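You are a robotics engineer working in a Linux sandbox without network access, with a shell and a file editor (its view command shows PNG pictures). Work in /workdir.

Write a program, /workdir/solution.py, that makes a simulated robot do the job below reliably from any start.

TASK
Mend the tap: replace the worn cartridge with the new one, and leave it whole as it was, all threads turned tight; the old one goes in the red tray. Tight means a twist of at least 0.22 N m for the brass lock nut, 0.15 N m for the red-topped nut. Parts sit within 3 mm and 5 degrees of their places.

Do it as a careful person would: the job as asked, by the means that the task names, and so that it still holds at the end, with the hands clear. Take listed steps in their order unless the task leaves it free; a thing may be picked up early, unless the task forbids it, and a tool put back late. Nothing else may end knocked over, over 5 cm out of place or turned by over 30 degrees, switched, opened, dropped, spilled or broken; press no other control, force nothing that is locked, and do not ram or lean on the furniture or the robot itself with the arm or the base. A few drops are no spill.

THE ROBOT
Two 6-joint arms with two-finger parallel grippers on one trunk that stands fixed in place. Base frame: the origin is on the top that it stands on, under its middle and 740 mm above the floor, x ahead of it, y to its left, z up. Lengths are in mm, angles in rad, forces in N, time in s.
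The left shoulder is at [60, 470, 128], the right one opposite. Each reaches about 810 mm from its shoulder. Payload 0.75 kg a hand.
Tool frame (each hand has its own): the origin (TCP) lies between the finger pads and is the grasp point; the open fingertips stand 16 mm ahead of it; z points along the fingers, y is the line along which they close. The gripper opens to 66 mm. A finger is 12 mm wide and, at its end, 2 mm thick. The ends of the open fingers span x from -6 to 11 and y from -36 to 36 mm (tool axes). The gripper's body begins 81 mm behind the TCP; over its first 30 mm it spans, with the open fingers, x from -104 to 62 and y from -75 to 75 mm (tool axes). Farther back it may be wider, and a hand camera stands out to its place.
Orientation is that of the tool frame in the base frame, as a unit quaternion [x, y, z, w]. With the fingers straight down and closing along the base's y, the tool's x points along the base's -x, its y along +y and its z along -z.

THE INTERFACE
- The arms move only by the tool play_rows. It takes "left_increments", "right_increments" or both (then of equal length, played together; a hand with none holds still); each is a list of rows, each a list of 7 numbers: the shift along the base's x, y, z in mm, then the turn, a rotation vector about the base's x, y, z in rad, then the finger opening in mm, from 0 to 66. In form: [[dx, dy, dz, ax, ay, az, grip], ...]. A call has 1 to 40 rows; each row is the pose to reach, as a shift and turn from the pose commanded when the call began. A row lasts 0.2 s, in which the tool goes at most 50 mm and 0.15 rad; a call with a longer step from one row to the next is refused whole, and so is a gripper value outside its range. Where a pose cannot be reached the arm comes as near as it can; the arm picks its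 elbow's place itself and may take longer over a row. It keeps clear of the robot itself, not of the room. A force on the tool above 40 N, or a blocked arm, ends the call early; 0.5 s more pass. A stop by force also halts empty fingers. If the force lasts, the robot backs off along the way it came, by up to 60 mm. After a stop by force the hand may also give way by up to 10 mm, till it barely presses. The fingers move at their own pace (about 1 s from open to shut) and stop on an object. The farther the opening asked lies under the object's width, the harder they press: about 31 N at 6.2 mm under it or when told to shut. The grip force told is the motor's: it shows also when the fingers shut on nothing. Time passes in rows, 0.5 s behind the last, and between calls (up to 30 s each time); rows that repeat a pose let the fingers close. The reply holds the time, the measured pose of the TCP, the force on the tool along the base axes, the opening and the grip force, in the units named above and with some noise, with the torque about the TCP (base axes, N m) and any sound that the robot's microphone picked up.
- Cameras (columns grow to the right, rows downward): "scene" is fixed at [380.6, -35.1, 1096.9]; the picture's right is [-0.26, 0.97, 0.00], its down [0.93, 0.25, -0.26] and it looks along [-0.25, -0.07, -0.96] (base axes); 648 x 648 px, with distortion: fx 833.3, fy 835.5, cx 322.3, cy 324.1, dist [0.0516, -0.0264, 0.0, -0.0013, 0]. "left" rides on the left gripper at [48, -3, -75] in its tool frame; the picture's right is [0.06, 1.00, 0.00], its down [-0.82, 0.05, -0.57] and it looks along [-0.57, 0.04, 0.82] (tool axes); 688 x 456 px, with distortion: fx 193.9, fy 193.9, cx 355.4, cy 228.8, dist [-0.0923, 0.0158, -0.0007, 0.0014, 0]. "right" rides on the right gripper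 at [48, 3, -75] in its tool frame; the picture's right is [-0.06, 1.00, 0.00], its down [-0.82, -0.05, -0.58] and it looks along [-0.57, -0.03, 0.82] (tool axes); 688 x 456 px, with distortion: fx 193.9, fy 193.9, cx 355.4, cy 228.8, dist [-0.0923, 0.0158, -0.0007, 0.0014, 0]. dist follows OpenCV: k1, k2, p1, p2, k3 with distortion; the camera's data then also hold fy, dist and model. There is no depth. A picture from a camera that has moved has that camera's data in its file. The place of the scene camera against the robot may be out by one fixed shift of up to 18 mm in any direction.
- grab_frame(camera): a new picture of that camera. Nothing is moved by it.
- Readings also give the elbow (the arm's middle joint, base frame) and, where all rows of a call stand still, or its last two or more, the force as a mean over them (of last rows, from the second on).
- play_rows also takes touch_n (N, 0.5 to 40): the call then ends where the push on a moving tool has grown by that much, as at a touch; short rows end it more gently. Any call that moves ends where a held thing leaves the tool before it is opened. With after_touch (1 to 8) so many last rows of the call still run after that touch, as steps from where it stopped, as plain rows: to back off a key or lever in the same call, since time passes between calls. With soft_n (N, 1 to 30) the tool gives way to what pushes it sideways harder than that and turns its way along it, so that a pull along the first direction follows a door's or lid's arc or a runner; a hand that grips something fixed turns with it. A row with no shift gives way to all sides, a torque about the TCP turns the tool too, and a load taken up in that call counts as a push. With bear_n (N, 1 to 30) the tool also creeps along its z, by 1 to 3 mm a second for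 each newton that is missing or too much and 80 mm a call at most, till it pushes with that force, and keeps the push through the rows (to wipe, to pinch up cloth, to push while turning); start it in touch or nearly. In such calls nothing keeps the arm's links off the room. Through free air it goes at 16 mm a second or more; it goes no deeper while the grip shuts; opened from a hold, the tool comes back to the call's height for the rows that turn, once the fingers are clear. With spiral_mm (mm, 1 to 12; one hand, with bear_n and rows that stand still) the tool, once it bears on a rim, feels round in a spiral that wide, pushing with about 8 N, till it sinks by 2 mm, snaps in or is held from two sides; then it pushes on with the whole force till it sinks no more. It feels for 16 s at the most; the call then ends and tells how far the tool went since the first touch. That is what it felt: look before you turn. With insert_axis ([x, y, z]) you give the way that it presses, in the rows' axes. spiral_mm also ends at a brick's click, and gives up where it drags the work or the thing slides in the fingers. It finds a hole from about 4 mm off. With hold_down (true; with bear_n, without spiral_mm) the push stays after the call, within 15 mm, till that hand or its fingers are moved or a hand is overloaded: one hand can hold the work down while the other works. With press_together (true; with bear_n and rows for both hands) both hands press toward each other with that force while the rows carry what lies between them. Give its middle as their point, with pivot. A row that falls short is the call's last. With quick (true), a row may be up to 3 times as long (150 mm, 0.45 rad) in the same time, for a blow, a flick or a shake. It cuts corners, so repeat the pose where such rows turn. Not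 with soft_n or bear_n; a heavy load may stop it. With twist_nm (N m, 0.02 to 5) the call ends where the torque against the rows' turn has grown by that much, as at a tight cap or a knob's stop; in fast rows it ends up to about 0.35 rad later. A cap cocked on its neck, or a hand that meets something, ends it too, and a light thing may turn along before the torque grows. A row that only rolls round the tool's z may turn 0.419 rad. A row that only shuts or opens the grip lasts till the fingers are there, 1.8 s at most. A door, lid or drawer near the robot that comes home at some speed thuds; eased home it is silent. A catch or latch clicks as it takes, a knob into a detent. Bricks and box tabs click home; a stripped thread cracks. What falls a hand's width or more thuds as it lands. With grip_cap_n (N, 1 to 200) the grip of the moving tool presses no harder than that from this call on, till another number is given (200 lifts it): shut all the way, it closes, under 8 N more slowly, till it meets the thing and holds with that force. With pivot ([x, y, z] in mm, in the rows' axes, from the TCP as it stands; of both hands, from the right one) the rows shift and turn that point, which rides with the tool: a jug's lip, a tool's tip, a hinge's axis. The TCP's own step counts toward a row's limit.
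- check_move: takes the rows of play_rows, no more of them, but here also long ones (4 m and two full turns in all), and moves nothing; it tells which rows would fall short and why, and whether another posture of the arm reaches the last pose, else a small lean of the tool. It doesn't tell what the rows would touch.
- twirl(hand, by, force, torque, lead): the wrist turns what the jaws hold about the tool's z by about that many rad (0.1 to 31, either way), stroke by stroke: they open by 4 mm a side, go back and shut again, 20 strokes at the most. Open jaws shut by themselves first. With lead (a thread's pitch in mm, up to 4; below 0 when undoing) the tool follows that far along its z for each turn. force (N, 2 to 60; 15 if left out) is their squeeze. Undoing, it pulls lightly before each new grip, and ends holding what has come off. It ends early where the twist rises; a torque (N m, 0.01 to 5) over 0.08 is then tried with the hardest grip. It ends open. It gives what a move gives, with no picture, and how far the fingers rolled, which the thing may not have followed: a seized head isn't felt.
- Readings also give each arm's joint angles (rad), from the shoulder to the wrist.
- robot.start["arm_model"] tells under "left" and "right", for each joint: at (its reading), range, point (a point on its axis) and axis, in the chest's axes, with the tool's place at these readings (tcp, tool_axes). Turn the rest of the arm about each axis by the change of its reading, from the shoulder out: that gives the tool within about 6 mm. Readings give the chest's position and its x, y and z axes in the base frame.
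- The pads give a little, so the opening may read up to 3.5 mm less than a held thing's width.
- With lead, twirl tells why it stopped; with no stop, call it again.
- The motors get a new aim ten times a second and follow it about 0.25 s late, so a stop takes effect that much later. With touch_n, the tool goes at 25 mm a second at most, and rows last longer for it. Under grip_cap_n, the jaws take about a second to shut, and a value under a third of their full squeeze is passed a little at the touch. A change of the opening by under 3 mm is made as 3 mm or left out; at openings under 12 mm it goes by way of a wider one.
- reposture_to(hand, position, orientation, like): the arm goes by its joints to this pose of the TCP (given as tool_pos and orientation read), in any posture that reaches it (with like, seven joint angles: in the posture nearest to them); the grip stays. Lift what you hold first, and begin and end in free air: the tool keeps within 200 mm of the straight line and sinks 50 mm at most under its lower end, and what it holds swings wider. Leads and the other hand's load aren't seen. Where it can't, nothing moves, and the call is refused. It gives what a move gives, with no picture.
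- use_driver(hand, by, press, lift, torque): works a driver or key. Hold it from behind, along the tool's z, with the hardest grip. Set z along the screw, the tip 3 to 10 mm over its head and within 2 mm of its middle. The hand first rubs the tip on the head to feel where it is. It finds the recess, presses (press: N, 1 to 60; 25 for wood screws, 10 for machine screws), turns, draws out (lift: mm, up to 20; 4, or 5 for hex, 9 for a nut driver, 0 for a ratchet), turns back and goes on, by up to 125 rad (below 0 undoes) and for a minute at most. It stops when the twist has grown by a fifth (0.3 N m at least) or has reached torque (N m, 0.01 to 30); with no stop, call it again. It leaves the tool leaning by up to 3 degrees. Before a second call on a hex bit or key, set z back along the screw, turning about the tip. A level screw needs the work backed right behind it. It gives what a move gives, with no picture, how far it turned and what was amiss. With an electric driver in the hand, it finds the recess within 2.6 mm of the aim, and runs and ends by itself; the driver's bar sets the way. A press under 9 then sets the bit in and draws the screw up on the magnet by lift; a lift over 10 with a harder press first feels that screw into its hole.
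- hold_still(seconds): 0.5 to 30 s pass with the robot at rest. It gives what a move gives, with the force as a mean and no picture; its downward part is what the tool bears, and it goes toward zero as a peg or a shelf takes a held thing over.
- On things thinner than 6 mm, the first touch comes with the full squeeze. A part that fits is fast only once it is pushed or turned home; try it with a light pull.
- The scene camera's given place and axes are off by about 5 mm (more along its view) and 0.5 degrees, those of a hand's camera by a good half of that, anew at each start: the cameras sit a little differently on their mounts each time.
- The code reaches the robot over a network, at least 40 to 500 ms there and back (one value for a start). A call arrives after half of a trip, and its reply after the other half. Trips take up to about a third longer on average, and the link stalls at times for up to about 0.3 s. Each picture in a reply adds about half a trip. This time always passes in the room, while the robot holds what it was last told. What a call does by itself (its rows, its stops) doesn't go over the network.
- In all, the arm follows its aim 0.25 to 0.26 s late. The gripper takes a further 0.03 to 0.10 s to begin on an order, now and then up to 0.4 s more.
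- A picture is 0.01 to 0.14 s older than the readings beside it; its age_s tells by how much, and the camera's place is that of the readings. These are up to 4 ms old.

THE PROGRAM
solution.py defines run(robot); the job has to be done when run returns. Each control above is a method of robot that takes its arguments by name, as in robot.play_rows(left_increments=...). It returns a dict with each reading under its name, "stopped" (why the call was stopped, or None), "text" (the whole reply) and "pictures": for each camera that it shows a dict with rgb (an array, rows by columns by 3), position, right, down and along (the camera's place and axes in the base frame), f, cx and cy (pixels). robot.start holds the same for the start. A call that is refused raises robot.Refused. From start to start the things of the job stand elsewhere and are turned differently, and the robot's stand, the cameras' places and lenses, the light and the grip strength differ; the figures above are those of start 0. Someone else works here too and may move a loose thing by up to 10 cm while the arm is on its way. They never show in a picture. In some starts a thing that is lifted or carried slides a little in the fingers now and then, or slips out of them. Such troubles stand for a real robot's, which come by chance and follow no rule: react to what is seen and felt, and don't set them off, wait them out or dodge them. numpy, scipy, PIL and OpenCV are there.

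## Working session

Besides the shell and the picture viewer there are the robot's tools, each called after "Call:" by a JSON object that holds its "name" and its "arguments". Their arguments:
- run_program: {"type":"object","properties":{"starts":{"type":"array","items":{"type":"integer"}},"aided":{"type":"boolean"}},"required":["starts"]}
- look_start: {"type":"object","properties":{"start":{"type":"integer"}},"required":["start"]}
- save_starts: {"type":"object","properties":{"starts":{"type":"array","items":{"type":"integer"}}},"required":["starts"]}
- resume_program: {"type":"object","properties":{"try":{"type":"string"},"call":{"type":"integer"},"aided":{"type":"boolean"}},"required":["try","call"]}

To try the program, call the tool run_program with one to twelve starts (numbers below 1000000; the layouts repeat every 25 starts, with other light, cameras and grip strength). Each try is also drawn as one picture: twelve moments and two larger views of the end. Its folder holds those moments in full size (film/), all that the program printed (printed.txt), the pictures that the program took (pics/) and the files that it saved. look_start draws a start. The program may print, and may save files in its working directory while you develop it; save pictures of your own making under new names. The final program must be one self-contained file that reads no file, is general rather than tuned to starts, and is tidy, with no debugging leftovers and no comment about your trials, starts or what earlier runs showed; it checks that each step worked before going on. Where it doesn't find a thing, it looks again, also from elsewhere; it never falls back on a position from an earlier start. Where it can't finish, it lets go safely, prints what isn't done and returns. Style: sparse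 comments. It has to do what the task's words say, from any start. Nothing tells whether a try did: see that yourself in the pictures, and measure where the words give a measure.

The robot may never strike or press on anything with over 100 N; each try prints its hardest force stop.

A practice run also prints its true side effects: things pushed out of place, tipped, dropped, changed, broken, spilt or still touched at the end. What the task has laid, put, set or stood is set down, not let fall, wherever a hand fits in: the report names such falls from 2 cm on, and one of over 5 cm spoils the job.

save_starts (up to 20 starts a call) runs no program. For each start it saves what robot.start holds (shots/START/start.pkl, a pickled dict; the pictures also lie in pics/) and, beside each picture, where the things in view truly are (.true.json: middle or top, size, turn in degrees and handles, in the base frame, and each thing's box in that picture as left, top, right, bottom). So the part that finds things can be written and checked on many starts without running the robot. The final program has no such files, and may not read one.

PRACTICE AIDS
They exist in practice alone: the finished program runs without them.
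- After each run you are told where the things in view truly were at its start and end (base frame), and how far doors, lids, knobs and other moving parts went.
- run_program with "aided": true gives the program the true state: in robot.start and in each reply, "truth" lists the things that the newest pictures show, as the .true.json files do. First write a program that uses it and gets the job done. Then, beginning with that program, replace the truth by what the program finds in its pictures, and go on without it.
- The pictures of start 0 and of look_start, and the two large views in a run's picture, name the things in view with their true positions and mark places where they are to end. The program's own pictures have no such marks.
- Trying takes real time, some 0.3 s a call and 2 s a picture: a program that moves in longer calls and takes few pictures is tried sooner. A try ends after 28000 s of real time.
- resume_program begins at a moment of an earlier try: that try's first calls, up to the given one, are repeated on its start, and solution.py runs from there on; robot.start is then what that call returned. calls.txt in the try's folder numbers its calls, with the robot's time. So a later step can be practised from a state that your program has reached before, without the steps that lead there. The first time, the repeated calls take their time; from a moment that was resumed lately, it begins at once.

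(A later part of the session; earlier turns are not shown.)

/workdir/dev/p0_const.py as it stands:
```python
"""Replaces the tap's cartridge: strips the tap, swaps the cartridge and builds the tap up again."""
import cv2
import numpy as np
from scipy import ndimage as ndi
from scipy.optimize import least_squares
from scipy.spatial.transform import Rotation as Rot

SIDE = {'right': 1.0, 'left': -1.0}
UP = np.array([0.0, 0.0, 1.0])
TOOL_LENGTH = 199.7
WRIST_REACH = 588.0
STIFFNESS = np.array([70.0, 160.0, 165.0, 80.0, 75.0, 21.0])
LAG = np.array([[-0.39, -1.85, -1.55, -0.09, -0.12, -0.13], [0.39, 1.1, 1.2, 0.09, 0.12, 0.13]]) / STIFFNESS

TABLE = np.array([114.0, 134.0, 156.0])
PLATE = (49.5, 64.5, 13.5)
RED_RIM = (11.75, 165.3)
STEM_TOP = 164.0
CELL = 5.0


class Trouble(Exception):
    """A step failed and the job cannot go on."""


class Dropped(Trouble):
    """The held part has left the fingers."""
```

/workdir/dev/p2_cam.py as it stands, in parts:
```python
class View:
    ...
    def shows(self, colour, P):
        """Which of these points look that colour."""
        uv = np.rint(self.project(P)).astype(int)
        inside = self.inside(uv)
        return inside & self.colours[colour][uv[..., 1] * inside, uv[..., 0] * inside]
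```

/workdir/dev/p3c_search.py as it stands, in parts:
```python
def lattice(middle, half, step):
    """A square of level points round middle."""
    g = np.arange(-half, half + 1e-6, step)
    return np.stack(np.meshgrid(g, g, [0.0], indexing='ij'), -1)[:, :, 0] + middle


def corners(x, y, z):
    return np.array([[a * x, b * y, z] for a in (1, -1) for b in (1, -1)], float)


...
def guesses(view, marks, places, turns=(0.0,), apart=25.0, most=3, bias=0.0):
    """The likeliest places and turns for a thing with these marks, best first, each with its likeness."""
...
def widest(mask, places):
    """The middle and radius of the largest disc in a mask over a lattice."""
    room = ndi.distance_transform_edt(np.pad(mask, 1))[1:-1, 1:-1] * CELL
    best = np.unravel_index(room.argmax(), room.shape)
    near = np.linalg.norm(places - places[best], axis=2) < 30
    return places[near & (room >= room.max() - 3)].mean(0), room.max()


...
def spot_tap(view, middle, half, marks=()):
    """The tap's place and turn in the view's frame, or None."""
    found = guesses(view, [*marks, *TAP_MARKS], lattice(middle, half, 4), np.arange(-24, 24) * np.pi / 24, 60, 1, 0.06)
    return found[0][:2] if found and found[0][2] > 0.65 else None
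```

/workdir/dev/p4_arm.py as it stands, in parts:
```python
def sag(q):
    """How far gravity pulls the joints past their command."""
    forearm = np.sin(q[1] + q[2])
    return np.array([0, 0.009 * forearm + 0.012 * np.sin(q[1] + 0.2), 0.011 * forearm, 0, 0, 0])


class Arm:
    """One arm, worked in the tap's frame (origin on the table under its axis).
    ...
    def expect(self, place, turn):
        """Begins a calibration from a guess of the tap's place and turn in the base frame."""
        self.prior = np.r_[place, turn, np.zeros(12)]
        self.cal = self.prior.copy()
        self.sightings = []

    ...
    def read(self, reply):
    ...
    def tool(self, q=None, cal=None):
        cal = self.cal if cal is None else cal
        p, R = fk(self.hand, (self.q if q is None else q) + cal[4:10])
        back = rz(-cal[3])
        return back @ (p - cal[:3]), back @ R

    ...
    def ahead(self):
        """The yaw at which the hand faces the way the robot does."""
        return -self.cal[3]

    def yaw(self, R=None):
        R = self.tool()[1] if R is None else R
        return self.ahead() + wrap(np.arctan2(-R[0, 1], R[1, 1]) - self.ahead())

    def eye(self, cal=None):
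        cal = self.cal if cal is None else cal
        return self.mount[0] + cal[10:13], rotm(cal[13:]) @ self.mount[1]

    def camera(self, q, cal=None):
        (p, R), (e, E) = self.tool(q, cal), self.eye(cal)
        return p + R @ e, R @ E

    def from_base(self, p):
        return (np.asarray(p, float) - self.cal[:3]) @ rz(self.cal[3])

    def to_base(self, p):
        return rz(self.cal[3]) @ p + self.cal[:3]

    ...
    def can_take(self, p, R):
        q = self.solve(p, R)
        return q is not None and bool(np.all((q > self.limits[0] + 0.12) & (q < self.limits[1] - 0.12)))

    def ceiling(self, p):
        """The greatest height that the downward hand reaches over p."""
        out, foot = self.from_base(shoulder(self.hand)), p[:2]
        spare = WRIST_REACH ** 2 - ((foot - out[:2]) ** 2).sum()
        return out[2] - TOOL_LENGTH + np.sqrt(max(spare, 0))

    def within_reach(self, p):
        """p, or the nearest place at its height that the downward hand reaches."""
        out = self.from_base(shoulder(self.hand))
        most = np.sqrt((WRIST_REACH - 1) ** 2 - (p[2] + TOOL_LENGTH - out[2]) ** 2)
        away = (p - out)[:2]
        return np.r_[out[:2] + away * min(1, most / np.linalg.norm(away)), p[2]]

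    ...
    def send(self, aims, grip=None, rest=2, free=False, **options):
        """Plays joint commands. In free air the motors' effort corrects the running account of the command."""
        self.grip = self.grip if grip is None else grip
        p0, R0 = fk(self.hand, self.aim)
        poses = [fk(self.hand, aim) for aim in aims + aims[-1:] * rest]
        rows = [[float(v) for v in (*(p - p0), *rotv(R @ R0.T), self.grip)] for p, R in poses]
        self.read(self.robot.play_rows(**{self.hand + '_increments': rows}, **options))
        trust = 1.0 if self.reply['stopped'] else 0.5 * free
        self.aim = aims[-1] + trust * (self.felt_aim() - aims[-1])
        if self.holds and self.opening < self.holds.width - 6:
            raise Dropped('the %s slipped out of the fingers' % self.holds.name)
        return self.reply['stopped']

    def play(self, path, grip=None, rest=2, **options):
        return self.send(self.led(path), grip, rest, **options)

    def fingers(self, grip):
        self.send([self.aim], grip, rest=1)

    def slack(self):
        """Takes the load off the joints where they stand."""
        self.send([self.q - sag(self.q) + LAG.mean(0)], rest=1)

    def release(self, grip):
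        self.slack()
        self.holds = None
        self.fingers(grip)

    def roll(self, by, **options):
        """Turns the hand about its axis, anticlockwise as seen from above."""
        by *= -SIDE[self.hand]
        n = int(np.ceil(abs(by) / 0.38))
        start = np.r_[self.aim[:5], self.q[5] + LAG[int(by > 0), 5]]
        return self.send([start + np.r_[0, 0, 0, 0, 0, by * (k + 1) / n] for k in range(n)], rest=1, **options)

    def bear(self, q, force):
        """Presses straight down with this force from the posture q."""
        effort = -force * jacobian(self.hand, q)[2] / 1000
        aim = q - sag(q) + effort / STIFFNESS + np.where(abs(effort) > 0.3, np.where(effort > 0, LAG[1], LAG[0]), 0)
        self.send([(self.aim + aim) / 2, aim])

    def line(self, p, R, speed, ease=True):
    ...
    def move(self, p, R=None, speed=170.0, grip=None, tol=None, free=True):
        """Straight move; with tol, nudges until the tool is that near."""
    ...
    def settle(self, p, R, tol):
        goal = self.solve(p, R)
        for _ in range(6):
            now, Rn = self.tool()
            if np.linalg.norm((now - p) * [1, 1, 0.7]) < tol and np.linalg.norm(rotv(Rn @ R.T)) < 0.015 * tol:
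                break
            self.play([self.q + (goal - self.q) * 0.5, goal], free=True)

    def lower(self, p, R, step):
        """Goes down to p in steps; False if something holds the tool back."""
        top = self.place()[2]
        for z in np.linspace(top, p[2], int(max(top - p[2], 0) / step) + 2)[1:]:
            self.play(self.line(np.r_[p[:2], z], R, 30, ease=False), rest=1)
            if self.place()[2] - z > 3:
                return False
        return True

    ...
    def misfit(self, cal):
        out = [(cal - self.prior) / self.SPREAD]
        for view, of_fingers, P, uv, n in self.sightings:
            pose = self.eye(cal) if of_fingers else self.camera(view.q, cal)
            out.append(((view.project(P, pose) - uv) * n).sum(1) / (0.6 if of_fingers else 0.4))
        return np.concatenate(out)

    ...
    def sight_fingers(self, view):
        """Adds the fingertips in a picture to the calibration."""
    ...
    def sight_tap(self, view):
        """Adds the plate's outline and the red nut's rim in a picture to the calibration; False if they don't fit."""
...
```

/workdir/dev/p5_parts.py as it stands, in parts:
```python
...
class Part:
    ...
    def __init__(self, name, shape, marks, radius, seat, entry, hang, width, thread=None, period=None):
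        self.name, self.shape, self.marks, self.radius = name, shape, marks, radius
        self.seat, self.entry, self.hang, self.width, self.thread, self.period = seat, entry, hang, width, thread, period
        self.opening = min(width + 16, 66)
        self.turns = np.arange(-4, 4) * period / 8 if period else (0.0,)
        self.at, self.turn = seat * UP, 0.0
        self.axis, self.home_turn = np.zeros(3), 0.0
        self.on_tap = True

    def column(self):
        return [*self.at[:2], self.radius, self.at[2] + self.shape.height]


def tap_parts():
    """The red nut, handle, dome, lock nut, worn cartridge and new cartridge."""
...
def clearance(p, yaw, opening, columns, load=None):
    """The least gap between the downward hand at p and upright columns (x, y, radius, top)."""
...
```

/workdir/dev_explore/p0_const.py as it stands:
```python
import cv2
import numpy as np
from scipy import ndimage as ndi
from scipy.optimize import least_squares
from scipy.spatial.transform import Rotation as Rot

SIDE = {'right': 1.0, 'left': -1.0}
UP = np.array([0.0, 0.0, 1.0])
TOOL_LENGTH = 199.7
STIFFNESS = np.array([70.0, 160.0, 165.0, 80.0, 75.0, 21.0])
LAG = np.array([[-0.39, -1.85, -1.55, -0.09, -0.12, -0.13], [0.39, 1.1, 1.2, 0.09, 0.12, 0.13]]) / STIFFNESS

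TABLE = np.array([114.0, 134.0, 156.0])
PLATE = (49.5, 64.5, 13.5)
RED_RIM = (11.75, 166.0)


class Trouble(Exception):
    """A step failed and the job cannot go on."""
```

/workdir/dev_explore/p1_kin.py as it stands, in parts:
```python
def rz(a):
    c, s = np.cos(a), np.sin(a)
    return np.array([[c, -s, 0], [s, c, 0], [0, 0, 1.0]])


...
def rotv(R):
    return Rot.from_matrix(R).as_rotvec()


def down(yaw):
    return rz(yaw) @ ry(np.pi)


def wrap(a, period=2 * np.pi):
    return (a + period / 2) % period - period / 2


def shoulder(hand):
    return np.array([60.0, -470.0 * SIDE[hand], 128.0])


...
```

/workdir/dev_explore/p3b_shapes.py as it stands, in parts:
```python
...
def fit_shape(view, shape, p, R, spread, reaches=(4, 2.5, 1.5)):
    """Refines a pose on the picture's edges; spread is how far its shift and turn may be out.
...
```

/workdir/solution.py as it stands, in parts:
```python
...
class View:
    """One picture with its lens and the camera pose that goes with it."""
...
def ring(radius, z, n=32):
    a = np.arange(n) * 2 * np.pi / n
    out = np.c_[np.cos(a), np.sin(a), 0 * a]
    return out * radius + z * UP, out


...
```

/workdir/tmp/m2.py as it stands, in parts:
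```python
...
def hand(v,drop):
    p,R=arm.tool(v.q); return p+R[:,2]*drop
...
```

```bash
cd /workdir; df -h . | tail -1; du -sh runs; sed -i 's/^WRIST_REACH = .*/WRIST_REACH = 592.0/' dev/p0_const.py
python3 - <<'EOF'
s=open('/workdir/dev/p0_const.py').read()
s=s.replace('''class Dropped(Trouble):
    """The held part has left the fingers."""''','''class Lost(Trouble):
    """A part is not where it was thought to be."""''')
open('/workdir/dev/p0_const.py','w').write(s)
s=open('/workdir/dev/p4_arm.py').read()
s=s.replace("raise Dropped(","raise Lost(")
s=s.replace("""        top = self.place()[2]
        for z in np.linspace(top, p[2], int(max(top - p[2], 0) / step) + 2)[1:]:
""","""        top = self.place()[2]
        for z in np.linspace(top, p[2], int(np.ceil(max(top - p[2] - 1, 0) / step)) + 1)[1:]:
""")
s=s.replace("""    def from_base(self, p):""","""    def facing(self, yaw):
        return self.can_take

    def from_base(self, p):""") if False else s
open('/workdir/dev/p4_arm.py','w').write(s)
EOF
cat > dev/p6_bench.py <<'EOF'


class Bench:
    """What is known of the table top, and how the hands get about on it."""

    def __init__(self, robot):
        self.robot = robot
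        self.arms = [Arm(robot, hand) for hand in SIDE]
        self.main, self.busy = self.arms[0], None
        self.parts = tap_parts()
        self.red, self.handle, self.dome, self.lock, self.worn, self.new = self.parts
        self.new.on_tap, self.new.at = False, None
        self.tray = None
        self.cells = lattice(np.zeros(3), 480, CELL)
        self.bare = np.zeros(self.cells.shape[:2], bool)

    def columns(self, arm, but=None):
        """Everything that stands on the table, as (x, y, radius, top)."""
        robot = [(0, 0, 50, 45), (0, 0, 42, 110)] + [(-0.27 * rise, 0, 20, 160 + rise) for rise in range(0, 300, 50)]
        robot += [(*shoulder(hand)[:2], *size) for hand in SIDE for size in ((115, 25), (80, 230))]
        out = [[*arm.from_base((x, y, 0))[:2], radius, top] for x, y, radius, top in robot]
        out += [[0, 0, 22, 92], [0, 76, 14, 6], [0, -76, 14, 6]] + [[x, 0, 12, 62] for x in range(30, 120, 17)]
        out += [[x, y, 36, 14] for x, y, _ in corners(22, 37, 0)]
        out += [part.column() for part in self.parts if part.at is not None and part is not but and part is not arm.holds]
        return np.array(out + ([] if self.tray is None else [[*self.tray[:2], 90, 30]]), float)

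    def yaws(self, arm, p, opening, options=None, but=None):
        """The yaws that the hand can take at p and its clearance at each; things right under it don't count."""
        columns = self.columns(arm, but)
        columns = columns[np.linalg.norm(columns[:, :2] - p[:2], axis=1) > 35]
        options = arm.ahead() + np.arange(-21, 22) / 10 if options is None else np.asarray(options)
        options = np.array([yaw for yaw in options if abs(yaw - arm.ahead()) < 2.15 and arm.can_take(p, down(yaw))])
        if not len(options):
            raise Trouble('a place is out of reach of the %s arm' % arm.hand)
        return options, np.array([clearance(p, yaw, opening, columns) for yaw in options])

    def best_yaw(self, arm, p, opening, wish=None, options=None, but=None):
        options, gaps = self.yaws(arm, p, opening, options, but)
        best = np.argmax(np.minimum(gaps, 22) - 5 * abs(options - (arm.ahead() if wish is None else wish)))
        return options[best], gaps[best]

    def arc(self, arm, p, opening):
        """The range of yaw through which the hand can turn at p."""
        options, gaps = self.yaws(arm, p, opening)
        runs, _ = ndi.label(gaps >= min(18, gaps.max() - 8))
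        options = options[runs == np.bincount(runs)[1:].argmax() + 1]
        middle = np.clip(arm.ahead(), min(options[0] + 1.6, options.mean()), max(options[-1] - 1.6, options.mean()))
        return max(options[0], middle - 1.6), min(options[-1], middle + 1.6)

    def travel(self, arm, p, yaw, grip=None):
        """Up, across by a clear way and down to p."""
        if self.busy not in (None, arm):
            self.park(self.busy)
        self.busy = arm
        start, first, columns = arm.place(), arm.yaw(), self.columns(arm)
        low = max(start[2], p[2], 102 + (arm.holds.hang if arm.holds else 20))
        home = arm.from_base(shoulder(arm.hand)) - (start + p) / 2
        detours = [0 * UP, rz(arm.ahead()) @ [90, 0, 0], home * [90, 90, 0] / np.linalg.norm(home)]
        best = -np.inf, None
        for detour in detours:
            for level in np.arange(low, max(low + 1, 250), 15):
                way = [start, (start + p) / 2 + detour, p] if detour.any() else [start, p]
                way = np.array([[*w[:2], min(level, arm.ceiling(w))] for w in way])
                along = np.linspace(0, len(way) - 1, 25)
                path = np.array([np.interp(along, range(len(way)), c) for c in way.T]).T
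                gap = min(clearance(w, a, 66, columns, arm.holds) for w, a in zip(path, np.linspace(first, yaw, 25)))
                if min(gap, 9) > best[0] + 0.5:
                    best = min(gap, 9), way
        way = best[1]
        if way[0][2] > start[2] + 2:
            arm.move(way[0], down(first))
        for w, a in zip(way[1:], np.linspace(first, yaw, len(way))[1:]):
            arm.move(w, down(a), grip=grip)
        if way[-1][2] > p[2] + 2:
            arm.move(p, down(yaw))

    def park(self, arm):
        self.busy = None
        self.travel(arm, arm.from_base(shoulder(arm.hand) + [240, 30 * SIDE[arm.hand], 130]), arm.ahead())
        self.busy = None

    def look_from(self, arm, p, yaw, grip=None):
        p = arm.within_reach(p)
        self.travel(arm, p, self.best_yaw(arm, p, 66, yaw)[0], grip)
        return arm.look()

    def find_tap(self):
        """A rough place and turn of the tap in the base frame, with the arms out of the way."""
        for arm in self.arms:
            arm.move(shoulder(arm.hand) + [240, 30 * SIDE[arm.hand], 170], down(0))
        middle = np.array([100.0, 0, 0])
        found = spot_tap(View(self.robot.grab_frame(camera='scene')['pictures']['scene']), middle, 400, [RED_MARK])
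        for arm, x, y in [(arm, x, y) for arm in self.arms for x, y in ((150, 60), (150, 200), (280, 120))]:
            if not found:
                arm.move([x, -y * SIDE[arm.hand], 290], down(0))
                found = spot_tap(arm.look(), middle, 400)
                arm.move(shoulder(arm.hand) + [240, 30 * SIDE[arm.hand], 170], down(0))
        if not found:
            raise Trouble('the tap was not found')
        return found

    def calibrate(self, arm):
        """Measures the arm against the tap from several sides; returns the pictures."""
        side, views = SIDE[arm.hand], []

        def vantage(forward, outward, z, yaw):
            p = rz(arm.ahead()) @ [forward, -side * outward, z]
            return self.look_from(arm, p, arm.ahead() + side * yaw, 66)

        for pose in ((40, 60, 270, 0), (40, 30, 250, 0.5), (80, 110, 260, 0), (20, 0, 240, 0)):
            view = vantage(*pose)
            found = spot_tap(view, np.zeros(3), 140)
            if found:
                arm.expect(arm.to_base(found[0]) * [1, 1, 0], wrap(arm.cal[3] + found[1]))
                arm.sight_fingers(view)
                if arm.sight_tap(view):
                    views.append(view)
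                    break
        else:
            raise Trouble('the %s hand did not find the tap' % arm.hand)
        poses = [(-10, 180, 230, 0.2), (130, 160, 220, 0), (70, 0, 230, 0), (0, 0, 212, 1.4)]
        for pose in poses + [(0, 0, 202, -0.9)] * (arm.ceiling(np.zeros(3)) > 210):
            views.append(vantage(*pose))
            arm.sight_fingers(views[-1])
            arm.sight_tap(views[-1])
        if len(arm.sightings) < len(views) + 2 * 3:
            raise Trouble('the %s hand saw too little of the tap' % arm.hand)
        for view in views:
            view.pose = arm.camera(view.q)
        return views

    def survey(self):
        place, turn = self.find_tap()
        for arm in self.arms:
            arm.expect(place, turn)
        views = [view for arm in sorted(self.arms, key=lambda arm: arm.ceiling(np.zeros(3))) for view in self.calibrate(arm)]
        for view in views:
            self.bare |= view.shows('table', self.cells)
        self.see_tray(views)
        self.see(views, self.new)
        if self.tray is None:
            self.search(self.see_tray, 'red tray')
        self.main = max(self.arms, key=lambda arm: (
            min(arm.ceiling(np.zeros(3)), 250), np.linalg.norm(arm.from_base(shoulder(arm.hand)) - self.tray)))

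    def see_tray(self, views):
        found = [widest(ndi.binary_fill_holes(view.shows('red', self.cells + 15 * UP)), self.cells) for view in views]
        found = [(middle, radius) for middle, radius in found if 45 < radius < 110]
        if found:
            self.tray = max(found, key=lambda f: -abs(f[1] - 75))[0] + 4 * UP
        return bool(found)

    def see(self, views, part, middle=np.zeros(3), half=450, ground='table'):
        """Looks for a part that stands on the table round middle, and notes where it is."""
        marks = part.marks + [(ground, ring(part.radius + 9, 0, 12)[0])]
        others = np.array([other.at for other in self.parts if other is not part and other.at is not None])
        best = 0.4
        for view in views:
            for p, turn, like in guesses(view, marks, lattice(middle, half, 1.5 if half < 50 else 4), part.turns):
                spread = [4, 4, 0.3, 1e-3, 1e-3, 0.15 if part.period else 1e-3]
                p, R, share = fit_shape(view, part.shape, p, rz(turn), spread, (5, 3, 1.5))
                if share * like > best and np.linalg.norm((others - p)[:, :2], axis=1).min() > 25:
                    best, part.at, part.on_tap = share * like, p, False
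                    part.turn += wrap(heading(R) - part.turn, part.period) if part.period else 0
        return best > 0.4

    def search(self, spot, name):
        """Looks round with both hands until spot finds the thing in a picture."""
        for arm in sorted(self.arms, key=lambda arm: arm is not self.busy):
            side = SIDE[arm.hand]
            for x, y, yaw in ((170, 170, 0), (60, 190, 0.4), (260, 60, 0), (250, 280, 0), (-20, 260, 0), (200, 0, 1.2)):
                p = arm.from_base([x, -side * y, 220])
                if spot([self.look_from(arm, p, arm.ahead() + side * yaw, None if arm.holds else 66)]):
                    return
            if arm.holds:
                break
        raise Trouble('the %s was not found' % name)

    def free_spot(self, part, arms):
        """Bare table near the tap that all these arms reach, with room for the hand."""
        room = ndi.distance_transform_edt(self.bare)[::2, ::2].ravel() * CELL
        cells = self.cells[::2, ::2].reshape(-1, 3)
        columns = self.columns(arms[0], part)
        gap = (np.linalg.norm(cells[:, None, :2] - columns[:, :2], axis=2) - columns[:, 2]).min(1)
        cost = np.linalg.norm(cells, axis=1) + 4 * np.maximum(70 - room, 0) + 4 * np.maximum(70 - gap, 0)
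        for k in np.argsort(cost):
            p = cells[k] + part.hang * UP
            if min(room[k] - 12, gap[k] - 20) > part.radius and all(
                    arm.ceiling(p) > 170 and np.linalg.norm((p - arm.from_base(shoulder(arm.hand)))[:2]) > 220
                    and self.best_yaw(arm, p, part.opening, but=part)[1] > 18 for arm in arms):
                return cells[k]
        raise Trouble('no room on the table for the %s' % part.name)
EOF
cat >> dev/p1_kin.py <<'EOF'
EOF
python3 - <<'EOF'
s=open('/workdir/dev/p1_kin.py').read()
s=s.replace('''def wrap(''','''def heading(R):
    return np.arctan2(-R[0, 1], R[1, 1])


def wrap(''')
open('/workdir/dev/p1_kin.py','w').write(s)
s=open('/workdir/dev/p4_arm.py').read()
s=s.replace("np.arctan2(-R[0, 1], R[1, 1])","heading(R)")
open('/workdir/dev/p4_arm.py','w').write(s)
s=open('/workdir/dev/p5_parts.py').read()
s=s.replace("""        self.on_tap = True
""","""        self.on_tap = True
        self.held = None
""")
open('/workdir/dev/p5_parts.py','w').write(s)
EOF
cat > dev/p7_job.py <<'EOF'


class Job(Bench):
    """The handling of the parts. A held part's pose is kept in the frame of the hand at yaw 0."""

    def grip(self, arm, part):
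        arm.fingers(0)
        if abs(arm.opening - part.width) > 4:
            raise Lost('the fingers did not close on the %s' % part.name)
        arm.holds = part
        hang = arm.place()[2] - part.at[2]
        part.held = -hang * UP, rz(part.turn - arm.yaw())

    def see_in_hand(self, arm, view, part):
        """Measures how the part sits between the fingers."""
        pose, (e, E) = view.pose, arm.eye()
        view.pose = down(0) @ e, down(0) @ E
        spread, best = [3, 1, 2, 2e-3, 2e-3, 0.05 if part.period else 1e-3], 0.45
        foot, R = part.held
        for shift in [(0, 0, 0)] + [(x, 0, z) for z in (-5, 0, -10) for x in (0, 5, -5)]:
            p, Q, share = fit_shape(view, part.shape, foot + shift, R, spread, (6, 4, 2.5, 1.5))
            if share > best:
                best, part.held = share, (p, Q)
            if best > 0.7:
                break
        view.pose = pose

    def holding_at(self, part, foot, yaw):
        """The tool's place that has the held part's foot at this point."""
        return foot - rz(yaw) @ part.held[0]

    def grip_yaws(self, part):
        return part.turn + part.period * (np.arange(-4, 4) + 0.5) if part.period else None

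    def pick(self, arm, part):
        """Takes a part from the table."""
        def aim():
            p = part.at + part.hang * UP
            return p, self.best_yaw(arm, p, part.opening, arm.ahead() + part.turn - part.home_turn, self.grip_yaws(part), part)[0]

        for _ in range(3):
            p, yaw = aim()
            self.travel(arm, np.r_[p[:2], 122], yaw, part.opening)
            view = [arm.look()]
            if not (self.see(view, part, part.at, 20) or self.see(view, part, part.at, 150)):
                raise Lost('the %s is not where it was' % part.name)
            if np.linalg.norm((part.at - p)[:2]) < 12:
                break
            if arm.ceiling(part.at) < 130:
                return False
        p, yaw = aim()
        arm.move(np.r_[p[:2], max(part.shape.height + 24, p[2] + 16)], down(yaw), tol=1.2)
        if not arm.lower(p, down(yaw), 18):
            raise Lost('the fingers met something over the %s' % part.name)
        self.grip(arm, part)
        return True

    def take_off(self, arm, part):
        """Takes a part off the tap and lifts it clear."""
        z = part.seat + part.hang
        self.travel(arm, 192 * UP, arm.ahead(), part.opening)
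        if z + 25 < 190:
            arm.move((z + 25) * UP, speed=100)
        view = arm.look()
        spread = [1.5, 1.5, 1, 1e-3, 1e-3, 0.1 if part.period else 1e-3]
        p, R, share = max((fit_shape(view, part.shape, part.seat * UP, rz(turn), spread) for turn in part.turns), key=lambda fit: fit[2])
        if share > 0.5 and part is not self.worn:
            part.axis = np.r_[np.clip(p[:2], -2.5, 2.5), 0]
        part.turn = part.home_turn = heading(R)
        yaw = self.best_yaw(arm, z * UP, part.opening, options=self.grip_yaws(part))[0]
        arm.move(part.axis + arm.place()[2] * UP, down(yaw), tol=1.0)
        if not arm.lower(part.axis + z * UP, down(yaw), 14):
            raise Lost('the fingers met something over the %s' % part.name)
        self.grip(arm, part)
        if part.thread:
            self.unscrew(arm, part)
        elif not self.comes_loose(arm, part):
            raise Lost('the %s did not come loose' % part.name)
        clear = STEM_TOP if part is not self.worn else part.entry
        arm.move(part.axis + (clear + part.hang + 12) * UP, down(arm.yaw()), 60, free=False)
        part.on_tap, part.at = False, None

    def comes_loose(self, arm, part):
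        start, R = arm.tool()
        for rise in (8,) if part.thread else (8, 16):
            arm.play(arm.line(start + rise * UP, R, 25))
            if arm.place()[2] > start[2] + rise - 3.5:
                return True
        return False

    def regrip(self, arm, part, yaw):
        """Lets go of a nut on its thread and takes it again at another yaw."""
        arm.release(part.opening - 2)
        arm.roll(yaw - arm.yaw(), free=True)
        arm.settle(part.axis + (part.seat + part.hang + 0.5) * UP, down(yaw), 1.3)
        self.grip(arm, part)

    def unscrew(self, arm, part):
        low, high = self.arc(arm, arm.place(), part.opening)
        turned = 0.0
        while turned < 2.5 * part.thread.run:
            before = arm.yaw()
            arm.roll(max(high - before, 0.05))
            turned += arm.yaw() - before
            if turned > part.thread.run + 2:
                hang = arm.place()[2] - part.seat - part.thread.rise
                if self.comes_loose(arm, part):
                    part.held = -hang * UP, np.eye(3)
                    return
            self.regrip(arm, part, low)
        raise Trouble('the %s does not come off its thread' % part.name)

    def twist(self, arm):
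        """The torque with which the wrist turns clockwise, friction included."""
        return (arm.torque[2] + SIDE[arm.hand] * (arm.aim[5] - arm.q[5]) * STIFFNESS[5]) / 2

    def screw_on(self, arm, part):
        thread = part.thread
        low, high = self.arc(arm, arm.place(), part.opening)
        turned, idle, twist, strained = 0.0, [], 0.0, 0.0
        arm.bear(arm.q, 4)
        while turned < 2 * thread.run:
            before = arm.yaw()
            if before - low < (0.7 if turned > thread.run - 3 and twist < 0.1 else 0.1):
                self.regrip(arm, part, high)
                arm.bear(arm.q, 3)
                continue
            if turned < thread.run - 1.7 and twist < 0.12:
                arm.roll(-min(before - low, thread.run - 1.5 - turned), twist_nm=0.25)
                turned += before - arm.yaw()
                twist = self.twist(arm) - np.median(idle or [0.14])
                idle += [self.twist(arm)] * int(twist < 0.12)
                continue
            step = np.clip((thread.aim + 0.02 - twist) / thread.stiffness, 0.02, min(0.3, max(before - low, 0.02)))
            arm.send([arm.aim + np.r_[0, 0, 0, 0, 0, SIDE[arm.hand] * step]], rest=1)
            turned += before - arm.yaw()
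            readings = [self.twist(arm)]
            for _ in range(2 * int(readings[0] - np.median(idle or [0.14]) > thread.tight)):
                arm.send([arm.aim], rest=0)
                readings.append(self.twist(arm))
            twist = np.mean(readings) - np.median(idle or [0.14])
            strained += step * (twist > 0.7 * thread.tight)
            if twist >= thread.aim or strained > 1.2:
                break
        arm.release(part.opening)
        if twist < thread.tight + 0.02:
            raise Trouble('the %s did not come tight (%.2f N m)' % (part.name, twist))

    def press_home(self, arm, part):
        """Pushes the dome down with the fingertips until it snaps in."""
        top = part.seat + part.shape.height + 19
        arm.move(part.axis + (top + 7) * UP, speed=60)
        arm.fingers(31)
        p, R = part.axis + (top + 7) * UP, down(arm.yaw())
        arm.settle(p, R, 1.0)
        arm.lower(p - 16 * UP, R, 4)
        q, snapped = arm.q, False
        for force in (14, 19, 23, 27, 31):
            arm.bear(q, force)
            snapped = 'snap' in arm.reply['text'] or 'click' in arm.reply['text']
            if snapped or arm.reply['stopped']:
                break
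        arm.slack()
        return snapped

    def put_on(self, arm, part):
        """Brings the held part down into its place on the tap."""
        rest = part.seat + (part.thread.rise if part.thread else 0)
        wish = arm.ahead() if part.thread or part is self.new else part.home_turn - heading(part.held[1])
        options = wish + part.period * np.arange(-4, 5) if part.period else None
        yaw = self.best_yaw(arm, (part.seat + part.hang) * UP, part.opening, wish, options)[0]
        clear = (part.entry if part is self.new else STEM_TOP) + 12
        self.travel(arm, self.holding_at(part, part.axis + clear * UP, yaw), yaw)
        for offset in ((0, 0), (0, 0), (2, 0), (-2, 0), (0, 2), (0, -2), (3, 3), (-3, -3), (3, -3), (-3, 3)):
            self.see_in_hand(arm, arm.look(), part)
            if part.period:
                yaw += wrap(part.home_turn - heading(part.held[1]) - yaw, part.period)
            p, R = self.holding_at(part, part.axis + np.r_[offset, 0], yaw), down(yaw)
            arm.settle(np.r_[p[:2], arm.place()[2]], R, 1.5)
            if arm.lower(p + (part.entry + 6) * UP, R, 14):
                arm.settle(p + (part.entry + 6) * UP, R, 0.6)
                stages = (max(part.entry - 7, rest + 3), 4.5), (rest + 3, 10), (rest - 5, 4)
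                all(arm.lower(p + z * UP, R, step) for z, step in stages)
            if arm.place()[2] - p[2] < rest + 3:
                part.on_tap, part.at = True, part.seat * UP
                return
            arm.move(np.r_[p[:2], max(p[2] + part.entry, arm.place()[2]) + 8], R, 40)
        raise Trouble('the %s does not go into its place' % part.name)

    def set_down(self, arm, part, spot, yaw):
        p, R = self.holding_at(part, spot, yaw), down(yaw)
        self.travel(arm, p + 12 * UP, yaw)
        if arm.lower(p - 12 * UP, R, 4):
            raise Trouble('the %s met no support' % part.name)
        arm.slack()
        part.at = arm.place() + rz(yaw) @ part.held[0]
        part.turn = yaw + heading(part.held[1])
        arm.release(part.opening)
        arm.move(np.r_[arm.place()[:2], 122], R, 120)

    def set_aside(self, arm, part, arms):
        """Stands the held part on a patch of table that has just been seen to be bare."""
        for _ in range(5):
            spot = self.free_spot(part, arms)
            yaw = self.best_yaw(arm, spot + part.hang * UP, part.opening)[0]
            view = self.look_from(arm, spot + rz(yaw) @ [35, 0, 175], yaw)
            self.see_in_hand(arm, view, part)
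            patch = np.linalg.norm(self.cells - spot, axis=2) < 29
            if view.shows('table', self.cells[patch]).mean() > 0.93:
                return self.set_down(arm, part, spot, yaw)
            self.bare[patch] = False
            self.see([view], self.new, spot, 200) if self.new.at is not None and part is not self.new else None
        raise Trouble('no room on the table for the %s' % part.name)

    def fetch(self, part, arms):
        """Has one of these arms take the part and returns it; else brings the part within their reach."""
        if part.at is None:
            self.search(lambda views: self.see(views, part), part.name)
        order = sorted(self.arms, key=lambda arm: (arm not in arms, arm is not self.main))
        able = [arm for arm in order if arm.ceiling(part.at) > (195 if part.on_tap else 140)]
        if not able:
            raise Trouble('the %s is out of reach' % part.name)
        arm = able[0]
        if part.on_tap:
            self.take_off(arm, part)
        elif not self.pick(arm, part):
            return None
        if arm in arms:
            return arm
        self.set_aside(arm, part, [arm, arms[0]])
        return None

    def strip(self, part):
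        if part.on_tap:
            self.set_aside(self.fetch(part, [self.main]), part, [self.main])
        return True

    def scrap(self, part):
        arms = [arm for arm in self.arms if arm.ceiling(self.tray) > 130]
        if not arms:
            raise Trouble('the tray is out of reach')
        arm = self.fetch(part, arms)
        if not arm:
            return False
        for _ in range(3):
            expected = self.tray
            view = self.look_from(arm, self.tray + rz(arm.ahead()) @ [45, 0, 170], arm.ahead())
            if not self.see_tray([view]):
                self.search(self.see_tray, 'red tray')
            if np.linalg.norm(self.tray - expected) < 25:
                break
        if arm.ceiling(self.tray) < 100:
            self.set_aside(arm, part, self.arms)
            return False
        self.see_in_hand(arm, view, part)
        self.set_down(arm, part, self.tray, self.best_yaw(arm, self.tray + part.hang * UP, part.opening)[0])
        if not self.see([arm.look()], part, self.tray, 45, 'red'):
            raise Lost('the %s does not stand in the tray' % part.name)
        return True

    def fit(self, part):
        arms = [arm for arm in self.arms if arm is self.main or part is self.new and arm.ceiling(np.zeros(3)) > 195]
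        arm = self.fetch(part, arms)
        if not arm:
            return False
        self.put_on(arm, part)
        if part.thread:
            self.screw_on(arm, part)
        else:
            arm.release(part.opening)
        if part is self.dome and not any(self.press_home(arm, part) for _ in range(2)):
            print('the dome cover was pressed down, but no snap was heard')
        arm.move(np.r_[arm.place()[:2], 192], speed=100)
        return True

    def recover(self, part):
        arm = self.busy
        arm.release(66)
        arm.move(np.r_[arm.place()[:2], min(max(arm.place()[2], 192), arm.ceiling(arm.place()))], speed=100)
        arm.look()
        if not part.on_tap:
            part.at = None

    def carry_out(self, step, part):
        for _ in range(7):
            try:
                if step(part):
                    return
            except Lost as why:
                print(why)
                self.recover(part)
        raise Trouble('the %s could not be handled' % part.name)

    def steps(self):
        cover = [self.red, self.handle, self.dome, self.lock]
        return ([(self.strip, part) for part in cover] + [(self.scrap, self.worn)]
                + [(self.fit, part) for part in [self.new] + cover[::-1]])
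EOF
cat > dev/x_harness.py <<'EOF'


import pickle, os, time, copy, traceback
np.set_printoptions(precision=2, suppress=True, linewidth=200)
VIEWS, STATE = [], dict(label='', log=None)

class Counted:
    def __init__(self, robot, n=0):
        self._r, self.n, self.start, self.Refused = robot, n, robot.start, robot.Refused
    def __getattr__(self, name):
        f = getattr(self._r, name)
        def call(*a, **k):
            self.n += 1
            r = f(*a, **k)
            if name == 'grab_frame': STATE['truth'] = r.get('truth')
            return r
        return call

def log(*a):
    if STATE['log'] is None: STATE['log'] = open('log.txt', 'w')
    print(*a, file=STATE['log'], flush=True)

def light(view):
    return {k: v for k, v in view.__dict__.items() if k not in ('rgb', 'tint', 'colours')}

def callers():
    import sys
    f, out = sys._getframe(2), []
    while f and len(out) < 3:
        if f.f_code.co_name not in ('play', 'wrapped', '<genexpr>', '<lambda>', '<listcomp>'): out.append(f.f_code.co_name)
        f = f.f_back
    return '<'.join(out)

def instrument():
    send, look, fit = Arm.send, Arm.look, fit_shape
    def wrapped(arm, *a, **k):
        try: return send(arm, *a, **k)
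        finally:
            p, R = arm.tool(); r, h = arm.reply, arm.hand
            extra = [l for l in r['text'].split('\n') if not l.startswith(('left_', 'right_', 'chest', 't:', 'stopped')) and 'joints allow' not in l]
            log('#%d t=%.0f %s %-28s p=%s tilt=%s yaw=%.2f open=%.1f gf=%.0f F=%s Mz=%.2f dev=%s %s %s' % (arm.robot.n, r['t'], h[0], callers(), np.round(p, 1), np.round(np.degrees(R[:2, 2]), 1), arm.yaw(), arm.opening,
                r[h + '_grip_force'], np.round(arm.force, 1), arm.torque[2], np.round((arm.aim + sag(arm.q) - arm.q) * 1e3).astype(int), r['stopped'] or '', extra or ''))
            if r['stopped'] or extra: print('  #%d %s %s %s' % (arm.robot.n, callers(), r['stopped'] or '', extra or ''))
    Arm.send = wrapped
    def looked(arm):
        v = look(arm); v.call, v.hand, v.label = arm.robot.n, arm.hand, STATE['label'] + ' ' + callers()
        VIEWS.append(dict(light(v), cal=arm.cal.copy(), truth=STATE.get('truth')))
        pickle.dump(VIEWS, open('views.pkl', 'wb'))
        log('#%d LOOK %s' % (arm.robot.n, v.label), [(t['name'][:9], t['centre'], t['yaw'], t['tilt']) for t in STATE.get('truth') or [] if 'centre' in t] or '')
        return v
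    Arm.look = looked
    def fitted(view, shape, p, R, *a):
        out = fit(view, shape, p, R, *a)
        log('     fit', callers(), 'from', np.round(p, 1), 'to', np.round(out[0], 1), np.round(np.degrees(rotv(out[1])), 1), '%.2f' % out[2])
        return out
    globals()['fit_shape'] = fitted

def save(name, job):
    st = copy.copy(job); st.robot = None; st.arms = []
    for a in job.arms:
        b = copy.copy(a); b.robot = None; b.reply = None; b.sightings = []; st.arms.append(b)
        if job.main is a: st.main = b
        if job.busy is a: st.busy = b
    def plain(o):
        return {k: v for k, v in o.__dict__.items() if k not in ('shape', 'marks', 'thread', 'holds', 'robot', 'reply', 'sightings')}
    pickle.dump(dict(n=job.robot.n, arms=[plain(a) for a in job.arms], parts=[plain(p) for p in job.parts], tray=job.tray, bare=job.bare,
        main=job.arms.index(job.main), busy=job.arms.index(job.busy) if job.busy else None), open(name + '.pkl', 'wb'))

def load(robot, path):
    d = pickle.load(open(path, 'rb'))
    robot.start.setdefault('arm_model', pickle.load(open('/workdir/shots/0/start.pkl', 'rb'))['arm_model'])
    job = Job(Counted(robot, d['n']))
    for a, s in zip(job.arms, d['arms']): a.__dict__.update(s)
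    for p, s in zip(job.parts, d['parts']): p.__dict__.update({k: s[k] for k in ('at', 'turn', 'axis', 'home_turn', 'on_tap', 'held')})
    job.tray, job.bare, job.main, job.busy = d['tray'], d['bare'], job.arms[d['main']], None if d['busy'] is None else job.arms[d['busy']]
    return job

def drive(robot, resume=None, first=0, last=10):
    instrument(); t0 = time.time()
    job = load(robot, resume) if resume else Job(Counted(robot))
    try:
        if not resume:
            STATE['label'] = 'survey'; job.survey()
            for a in job.arms: print(a.hand, a.cal[:3], np.degrees(a.cal[3:10]).round(1), a.cal[10:13].round(1), 'n', len(a.sightings), 'rms %.2f' % np.sqrt(np.mean(np.clip(a.misfit(a.cal)[16:], -3, 3) ** 2)))
            print('main', job.main.hand, 'tray', job.main.to_base(job.tray).round(), 'new', None if job.new.at is None else job.main.to_base(job.new.at).round())
        for k, (step, part) in enumerate(job.steps()):
            if not first <= k < last: continue
            save('s%d' % k, job)
            STATE['label'] = '%s %s' % (step.__name__, part.name); log('====', k, STATE['label']); n = job.robot.n
            job.carry_out(step, part)
            print('%d %-22s from call %3d  t=%.0f real=%.0f at=%s axis=%s' % (k, STATE['label'], n, job.busy.reply['t'], time.time() - t0, None if part.at is None else part.at.round(1), part.axis[:2].round(1)))
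        save('s%d' % last, job); print('end at call', job.robot.n)
        if last == 10: job.park(job.busy)
    except Exception as e:
        print('FAILED at call', job.robot.n, repr(e)); print(traceback.format_exc()[-900:] if not isinstance(e, Trouble) else '')
EOF
cat > dev/e20.py <<'EOF'


def run(robot):
    drive(robot)
EOF
cat > mk.sh <<'EOF'
#!/bin/bash
cd /workdir; cat dev/p[0-9]*.py dev/x_harness.py "${1:-dev/e20.py}" > solution.py; python3 -c "import ast;ast.parse(open('solution.py').read())"
EOF
./mk.sh; wc -l solution.py; grep -n "tighten\|turned" runs/026_start0/printed.txt | sed -n '5,16p' | cut -c1-190
```

```text
/dev/vda        252G  2.1G   80G   3% /
396M	runs
1278 solution.py
23:#730 t=1122.9 turned 13.0    p=[  0.45  -0.08 171.5 ] tilt=[ 0.09 -0.16] yaw=-63.0 open=23.5 gf=30.9 F=[1.52 4.54 7.83] M=[-0.25, 0.17, 0.16] dev=[ 4. 11.  5.  1. -2.  5.] 
25:#737 t=1134.2 turned 15.6    p=[  0.25   0.43 170.82] tilt=[-0.05  0.06] yaw=-62.8 open=23.2 gf=31.0 F=[0.67 5.51 8.17] M=[-0.14, 0.03, 0.14] dev=[-1.  8. 10. -1. -2.  8.] 
27:#744 t=1154.3 turned 17.8    p=[ -0.65   0.98 171.4 ] tilt=[0.12 0.32] yaw=-39.6 open=23.2 gf=31.3 F=[1.05 2.92 6.84] M=[0.13, 0.03, 0.19] dev=[ 3.  8.  8. -1.  7. 13.] 
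29:#751 t=1169.9 turned 18.9    p=[  0.65   0.53 171.82] tilt=[-0.07  0.21] yaw=22.8 open=23.2 gf=30.9 F=[-1.2 -5.7 -0.9] M=[0.2, -0.03, -0.26] dev=[ -3.   6.  -3.  -0.   3. -13.] stopped in
31:#753 t=1171.2 tighten        p=[  0.65   0.53 171.82] tilt=[-0.07  0.21] yaw=23.0 open=23.2 gf=30.7 F=[-1.29 -5.56 -0.06] M=[0.27, -0.03, -0.2] dev=[-3.  6. -3. -0.  3. -5.] 
32:#754 t=1172.3 tighten        p=[  0.65   0.53 171.82] tilt=[-0.07  0.21] yaw=23.0 open=23.2 gf=30.9 F=[-0.05  1.89  1.77] M=[-0.12, -0.04, -0.03] dev=[-3.  6. -3. -0.  3.  1.] 
33:#755 t=1173.5 tighten        p=[  0.65   0.53 171.82] tilt=[-0.07  0.21] yaw=23.0 open=23.2 gf=30.8 F=[0.28 2.31 1.34] M=[-0.2, 0.01, 0.15] dev=[-3.  6. -3. -0.  3.  7.] 
34:#756 t=1174.7 tighten        p=[  0.65   0.53 171.82] tilt=[-0.07  0.21] yaw=23.0 open=23.2 gf=31.6 F=[0.55 2.04 1.36] M=[-0.19, -0.01, 0.16] dev=[-3.  6. -3. -0.  3. 13.] 
35:#757 t=1175.9 tighten        p=[  0.65   0.53 171.82] tilt=[-0.07  0.2 ] yaw=22.5 open=23.2 gf=31.5 F=[0.65 3.18 2.32] M=[-0.22, 0.02, 0.29] dev=[-3.  6. -3. -0.  2. 11.] 
36:#758 t=1177.1 tighten        p=[  0.65   0.43 171.83] tilt=[-0.09  0.31] yaw=21.9 open=23.2 gf=30.9 F=[-0.02 -4.71  0.05] M=[0.04, -0.03, 0.21] dev=[-3.  8. -5. -1.  5.  7.] 
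37:#759 t=1178.2 tighten        p=[  0.65   0.43 171.82] tilt=[-0.05  0.08] yaw=21.8 open=23.2 gf=31.1 F=[0.6  1.02 0.88] M=[-0.11, 0.11, 0.2] dev=[-4.  5. -1.  0. -0. 11.] 
38:#760 t=1179.4 tighten        p=[  0.65   0.53 171.83] tilt=[-0.07  0.18] yaw=21.3 open=23.2 gf=30.9 F=[1.33 5.05 4.59] M=[-0.12, 0.08, 0.25] dev=[-3.  6. -3. -0.  2.  9.] 
```

Call:
{"name": "run_program", "arguments": {"starts": [0,3], "aided": true}}

```text
start 0: the program ran to its end; ended at 11 s after 6 calls; force stops 0; side effects: none; picture: runs/027_start0/film.png
truly, at the start (base frame, mm): new cartridge middle [116.0, -299.0, 44.0], turned 72.0 degrees; cross handle middle [115.0, -50.0, 138.0], turned 90.0 degrees; gold dome cover middle [115.0, -50.0, 99.0], turned 90.0 degrees; red-topped nut top [-135.0, -50.0, 0.0], turned 90.0 degrees; scrap tray top [112.0, 124.0, 4.0], turned 96.0 degrees
truly, at the end (base frame, mm): new cartridge middle [116.0, -299.0, 44.0], turned 72.0 degrees; cross handle middle [115.0, -50.0, 138.0], turned 90.0 degrees; gold dome cover middle [115.0, -50.0, 99.0], turned 90.0 degrees; red-topped nut top [-135.0, -50.0, 0.0], turned 90.0 degrees; scrap tray top [112.0, 124.0, 4.0], turned 96.0 degrees; red tray middle [112.0, 124.0, 15.0], turned 96.0 degrees
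FAILED at call 6 TypeError("can't multiply sequence by non-int of type 'numpy.bool'")
Traceback (most recent call last):
  File "solution.py", line 1262, in drive
    STATE['label'] = 'survey'; job.survey()
                               ~~~~~~~~~~^^
  File "solution.py", line 826, in survey
    views = [view for arm in sorted(self.arms, key=lambda arm: arm.ceiling(np.zeros(3))) for view in self.calibrate(arm)]
                                                                                                     ~~~~~~~~~~~~~~^^^^^
  File "solution.py", line 812, in calibrate
    for pose in poses + [(0, 0, 202, -0.9)] * (arm.ceiling(np.zeros(3)) > 210):
                        ~~~~~~~~~~~~~~~~~~~~^~~~~~~~~~~~~~~~~~~~~~~~~~~~~~~~~~
TypeError: can't multiply sequence by non-int of type 'numpy.bool'

start 3: the program ran to its end; ended at 16 s after 6 calls; force stops 0; side effects: none; picture: runs/027_start3/film.png
truly, at the start (base frame, mm): new cartridge middle [140.0, -160.0, 44.0], turned 46.0 degrees; cross handle middle [115.0, 0.0, 138.0], turned 90.0 degrees; gold dome cover middle [115.0, 0.0, 99.0], turned 90.0 degrees; red-topped nut top [-135.0, 0.0, 0.0], turned 90.0 degrees; scrap tray top [28.0, 193.0, 4.0], turned 109.0 degrees; red tray middle [28.0, 193.0, 15.0], turned 109.0 degrees
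truly, at the end (base frame, mm): new cartridge middle [140.0, -160.0, 44.0], turned 46.0 degrees; cross handle middle [115.0, 0.0, 138.0], turned 90.0 degrees; gold dome cover middle [115.0, 0.0, 99.0], turned 90.0 degrees; red-topped nut top [-135.0, 0.0, 0.0], turned 90.0 degrees; scrap tray top [28.0, 193.0, 4.0], turned 109.0 degrees; red tray middle [28.0, 193.0, 15.0], turned 109.0 degrees
FAILED at call 6 TypeError("can't multiply sequence by non-int of type 'numpy.bool'")
Traceback (most recent call last):
  File "solution.py", line 1262, in drive
    STATE['label'] = 'survey'; job.survey()
                               ~~~~~~~~~~^^
  File "solution.py", line 826, in survey
    views = [view for arm in sorted(self.arms, key=lambda arm: arm.ceiling(np.zeros(3))) for view in self.calibrate(arm)]
                                                                                                     ~~~~~~~~~~~~~~^^^^^
  File "solution.py", line 812, in calibrate
    for pose in poses + [(0, 0, 202, -0.9)] * (arm.ceiling(np.zeros(3)) > 210):
                        ~~~~~~~~~~~~~~~~~~~~^~~~~~~~~~~~~~~~~~~~~~~~~~~~~~~~~~
TypeError: can't multiply sequence by non-int of type 'numpy.bool'
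```

```bash
cd /workdir; python3 - <<'EOF'
s=open('/workdir/dev/p6_bench.py').read()
s=s.replace("""        poses = [(-10, 180, 230, 0.2), (130, 160, 220, 0), (70, 0, 230, 0), (0, 0, 212, 1.4)]
        for pose in poses + [(0, 0, 202, -0.9)] * (arm.ceiling(np.zeros(3)) > 210):
""","""        poses = [(-10, 180, 230, 0.2), (130, 160, 220, 0), (70, 0, 230, 0), (0, 0, 212, 1.4), (0, 0, 202, -0.9)]
        for pose in poses if arm.ceiling(np.zeros(3)) > 210 else poses[:-1]:
""")
open('/workdir/dev/p6_bench.py','w').write(s)
EOF
./mk.sh; wc -l dev/p*; ls runs/027_start0/pics; cat runs/027_start0/log.txt | cut -c1-200
```

```text
   27 dev/p0_const.py
   72 dev/p1_kin.py
   56 dev/p2_cam.py
   69 dev/p3_edges.py
   98 dev/p3b_shapes.py
   57 dev/p3c_search.py
  247 dev/p4_arm.py
   64 dev/p5_parts.py
  192 dev/p6_bench.py
  297 dev/p7_job.py
 1179 total
000_left.json
000_left.png
000_right.json
000_right.png
000_scene.json
000_scene.png
003_scene.json
003_scene.png
007_left.json
007_left.png
#1 t=2 r move<find_tap<survey         p=[ 299.9 -442.1  298.9] tilt=[ 0.1 -0.1] yaw=-0.01 open=66.1 gf=0 F=[6.2 2.1 4.9] Mz=-0.13 dev=[-2 -9  8  2  0 -7]  
#2 t=4 l move<find_tap<survey         p=[298.9 442.2 299. ] tilt=[ 0.2 -0.2] yaw=-0.00 open=66.1 gf=0 F=[6.1 0.8 4.6] Mz=-0.09 dev=[11 -6  6 -3  1 11]  
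#4 t=10 l move<travel<look_from        p=[ 39.4  58.8 282.3] tilt=[0.1 0. ] yaw=0.00 open=66.1 gf=0 F=[-2.6 16.2 -9.8] Mz=-0.09 dev=[ 5  1  6  1 -5  2]  
#5 t=11 l move<travel<look_from        p=[ 39.   57.9 267.7] tilt=[-0.3  0.2] yaw=-0.00 open=66.1 gf=0 F=[  3.  -17.6   8.1] Mz=0.07 dev=[ -6 -19  11  -2  -4  -5]  
#6 LOOK survey look_from<vantage<calibrate [('new cartr', [116.0, -299.0, 44.0], 72.0, 0), ('cross han', [115.0, -50.0, 138.0], 90.0, 0), ('gold dome', [115.0, -50.0, 99.0], 90.0, 0), ('red tray', [11
```

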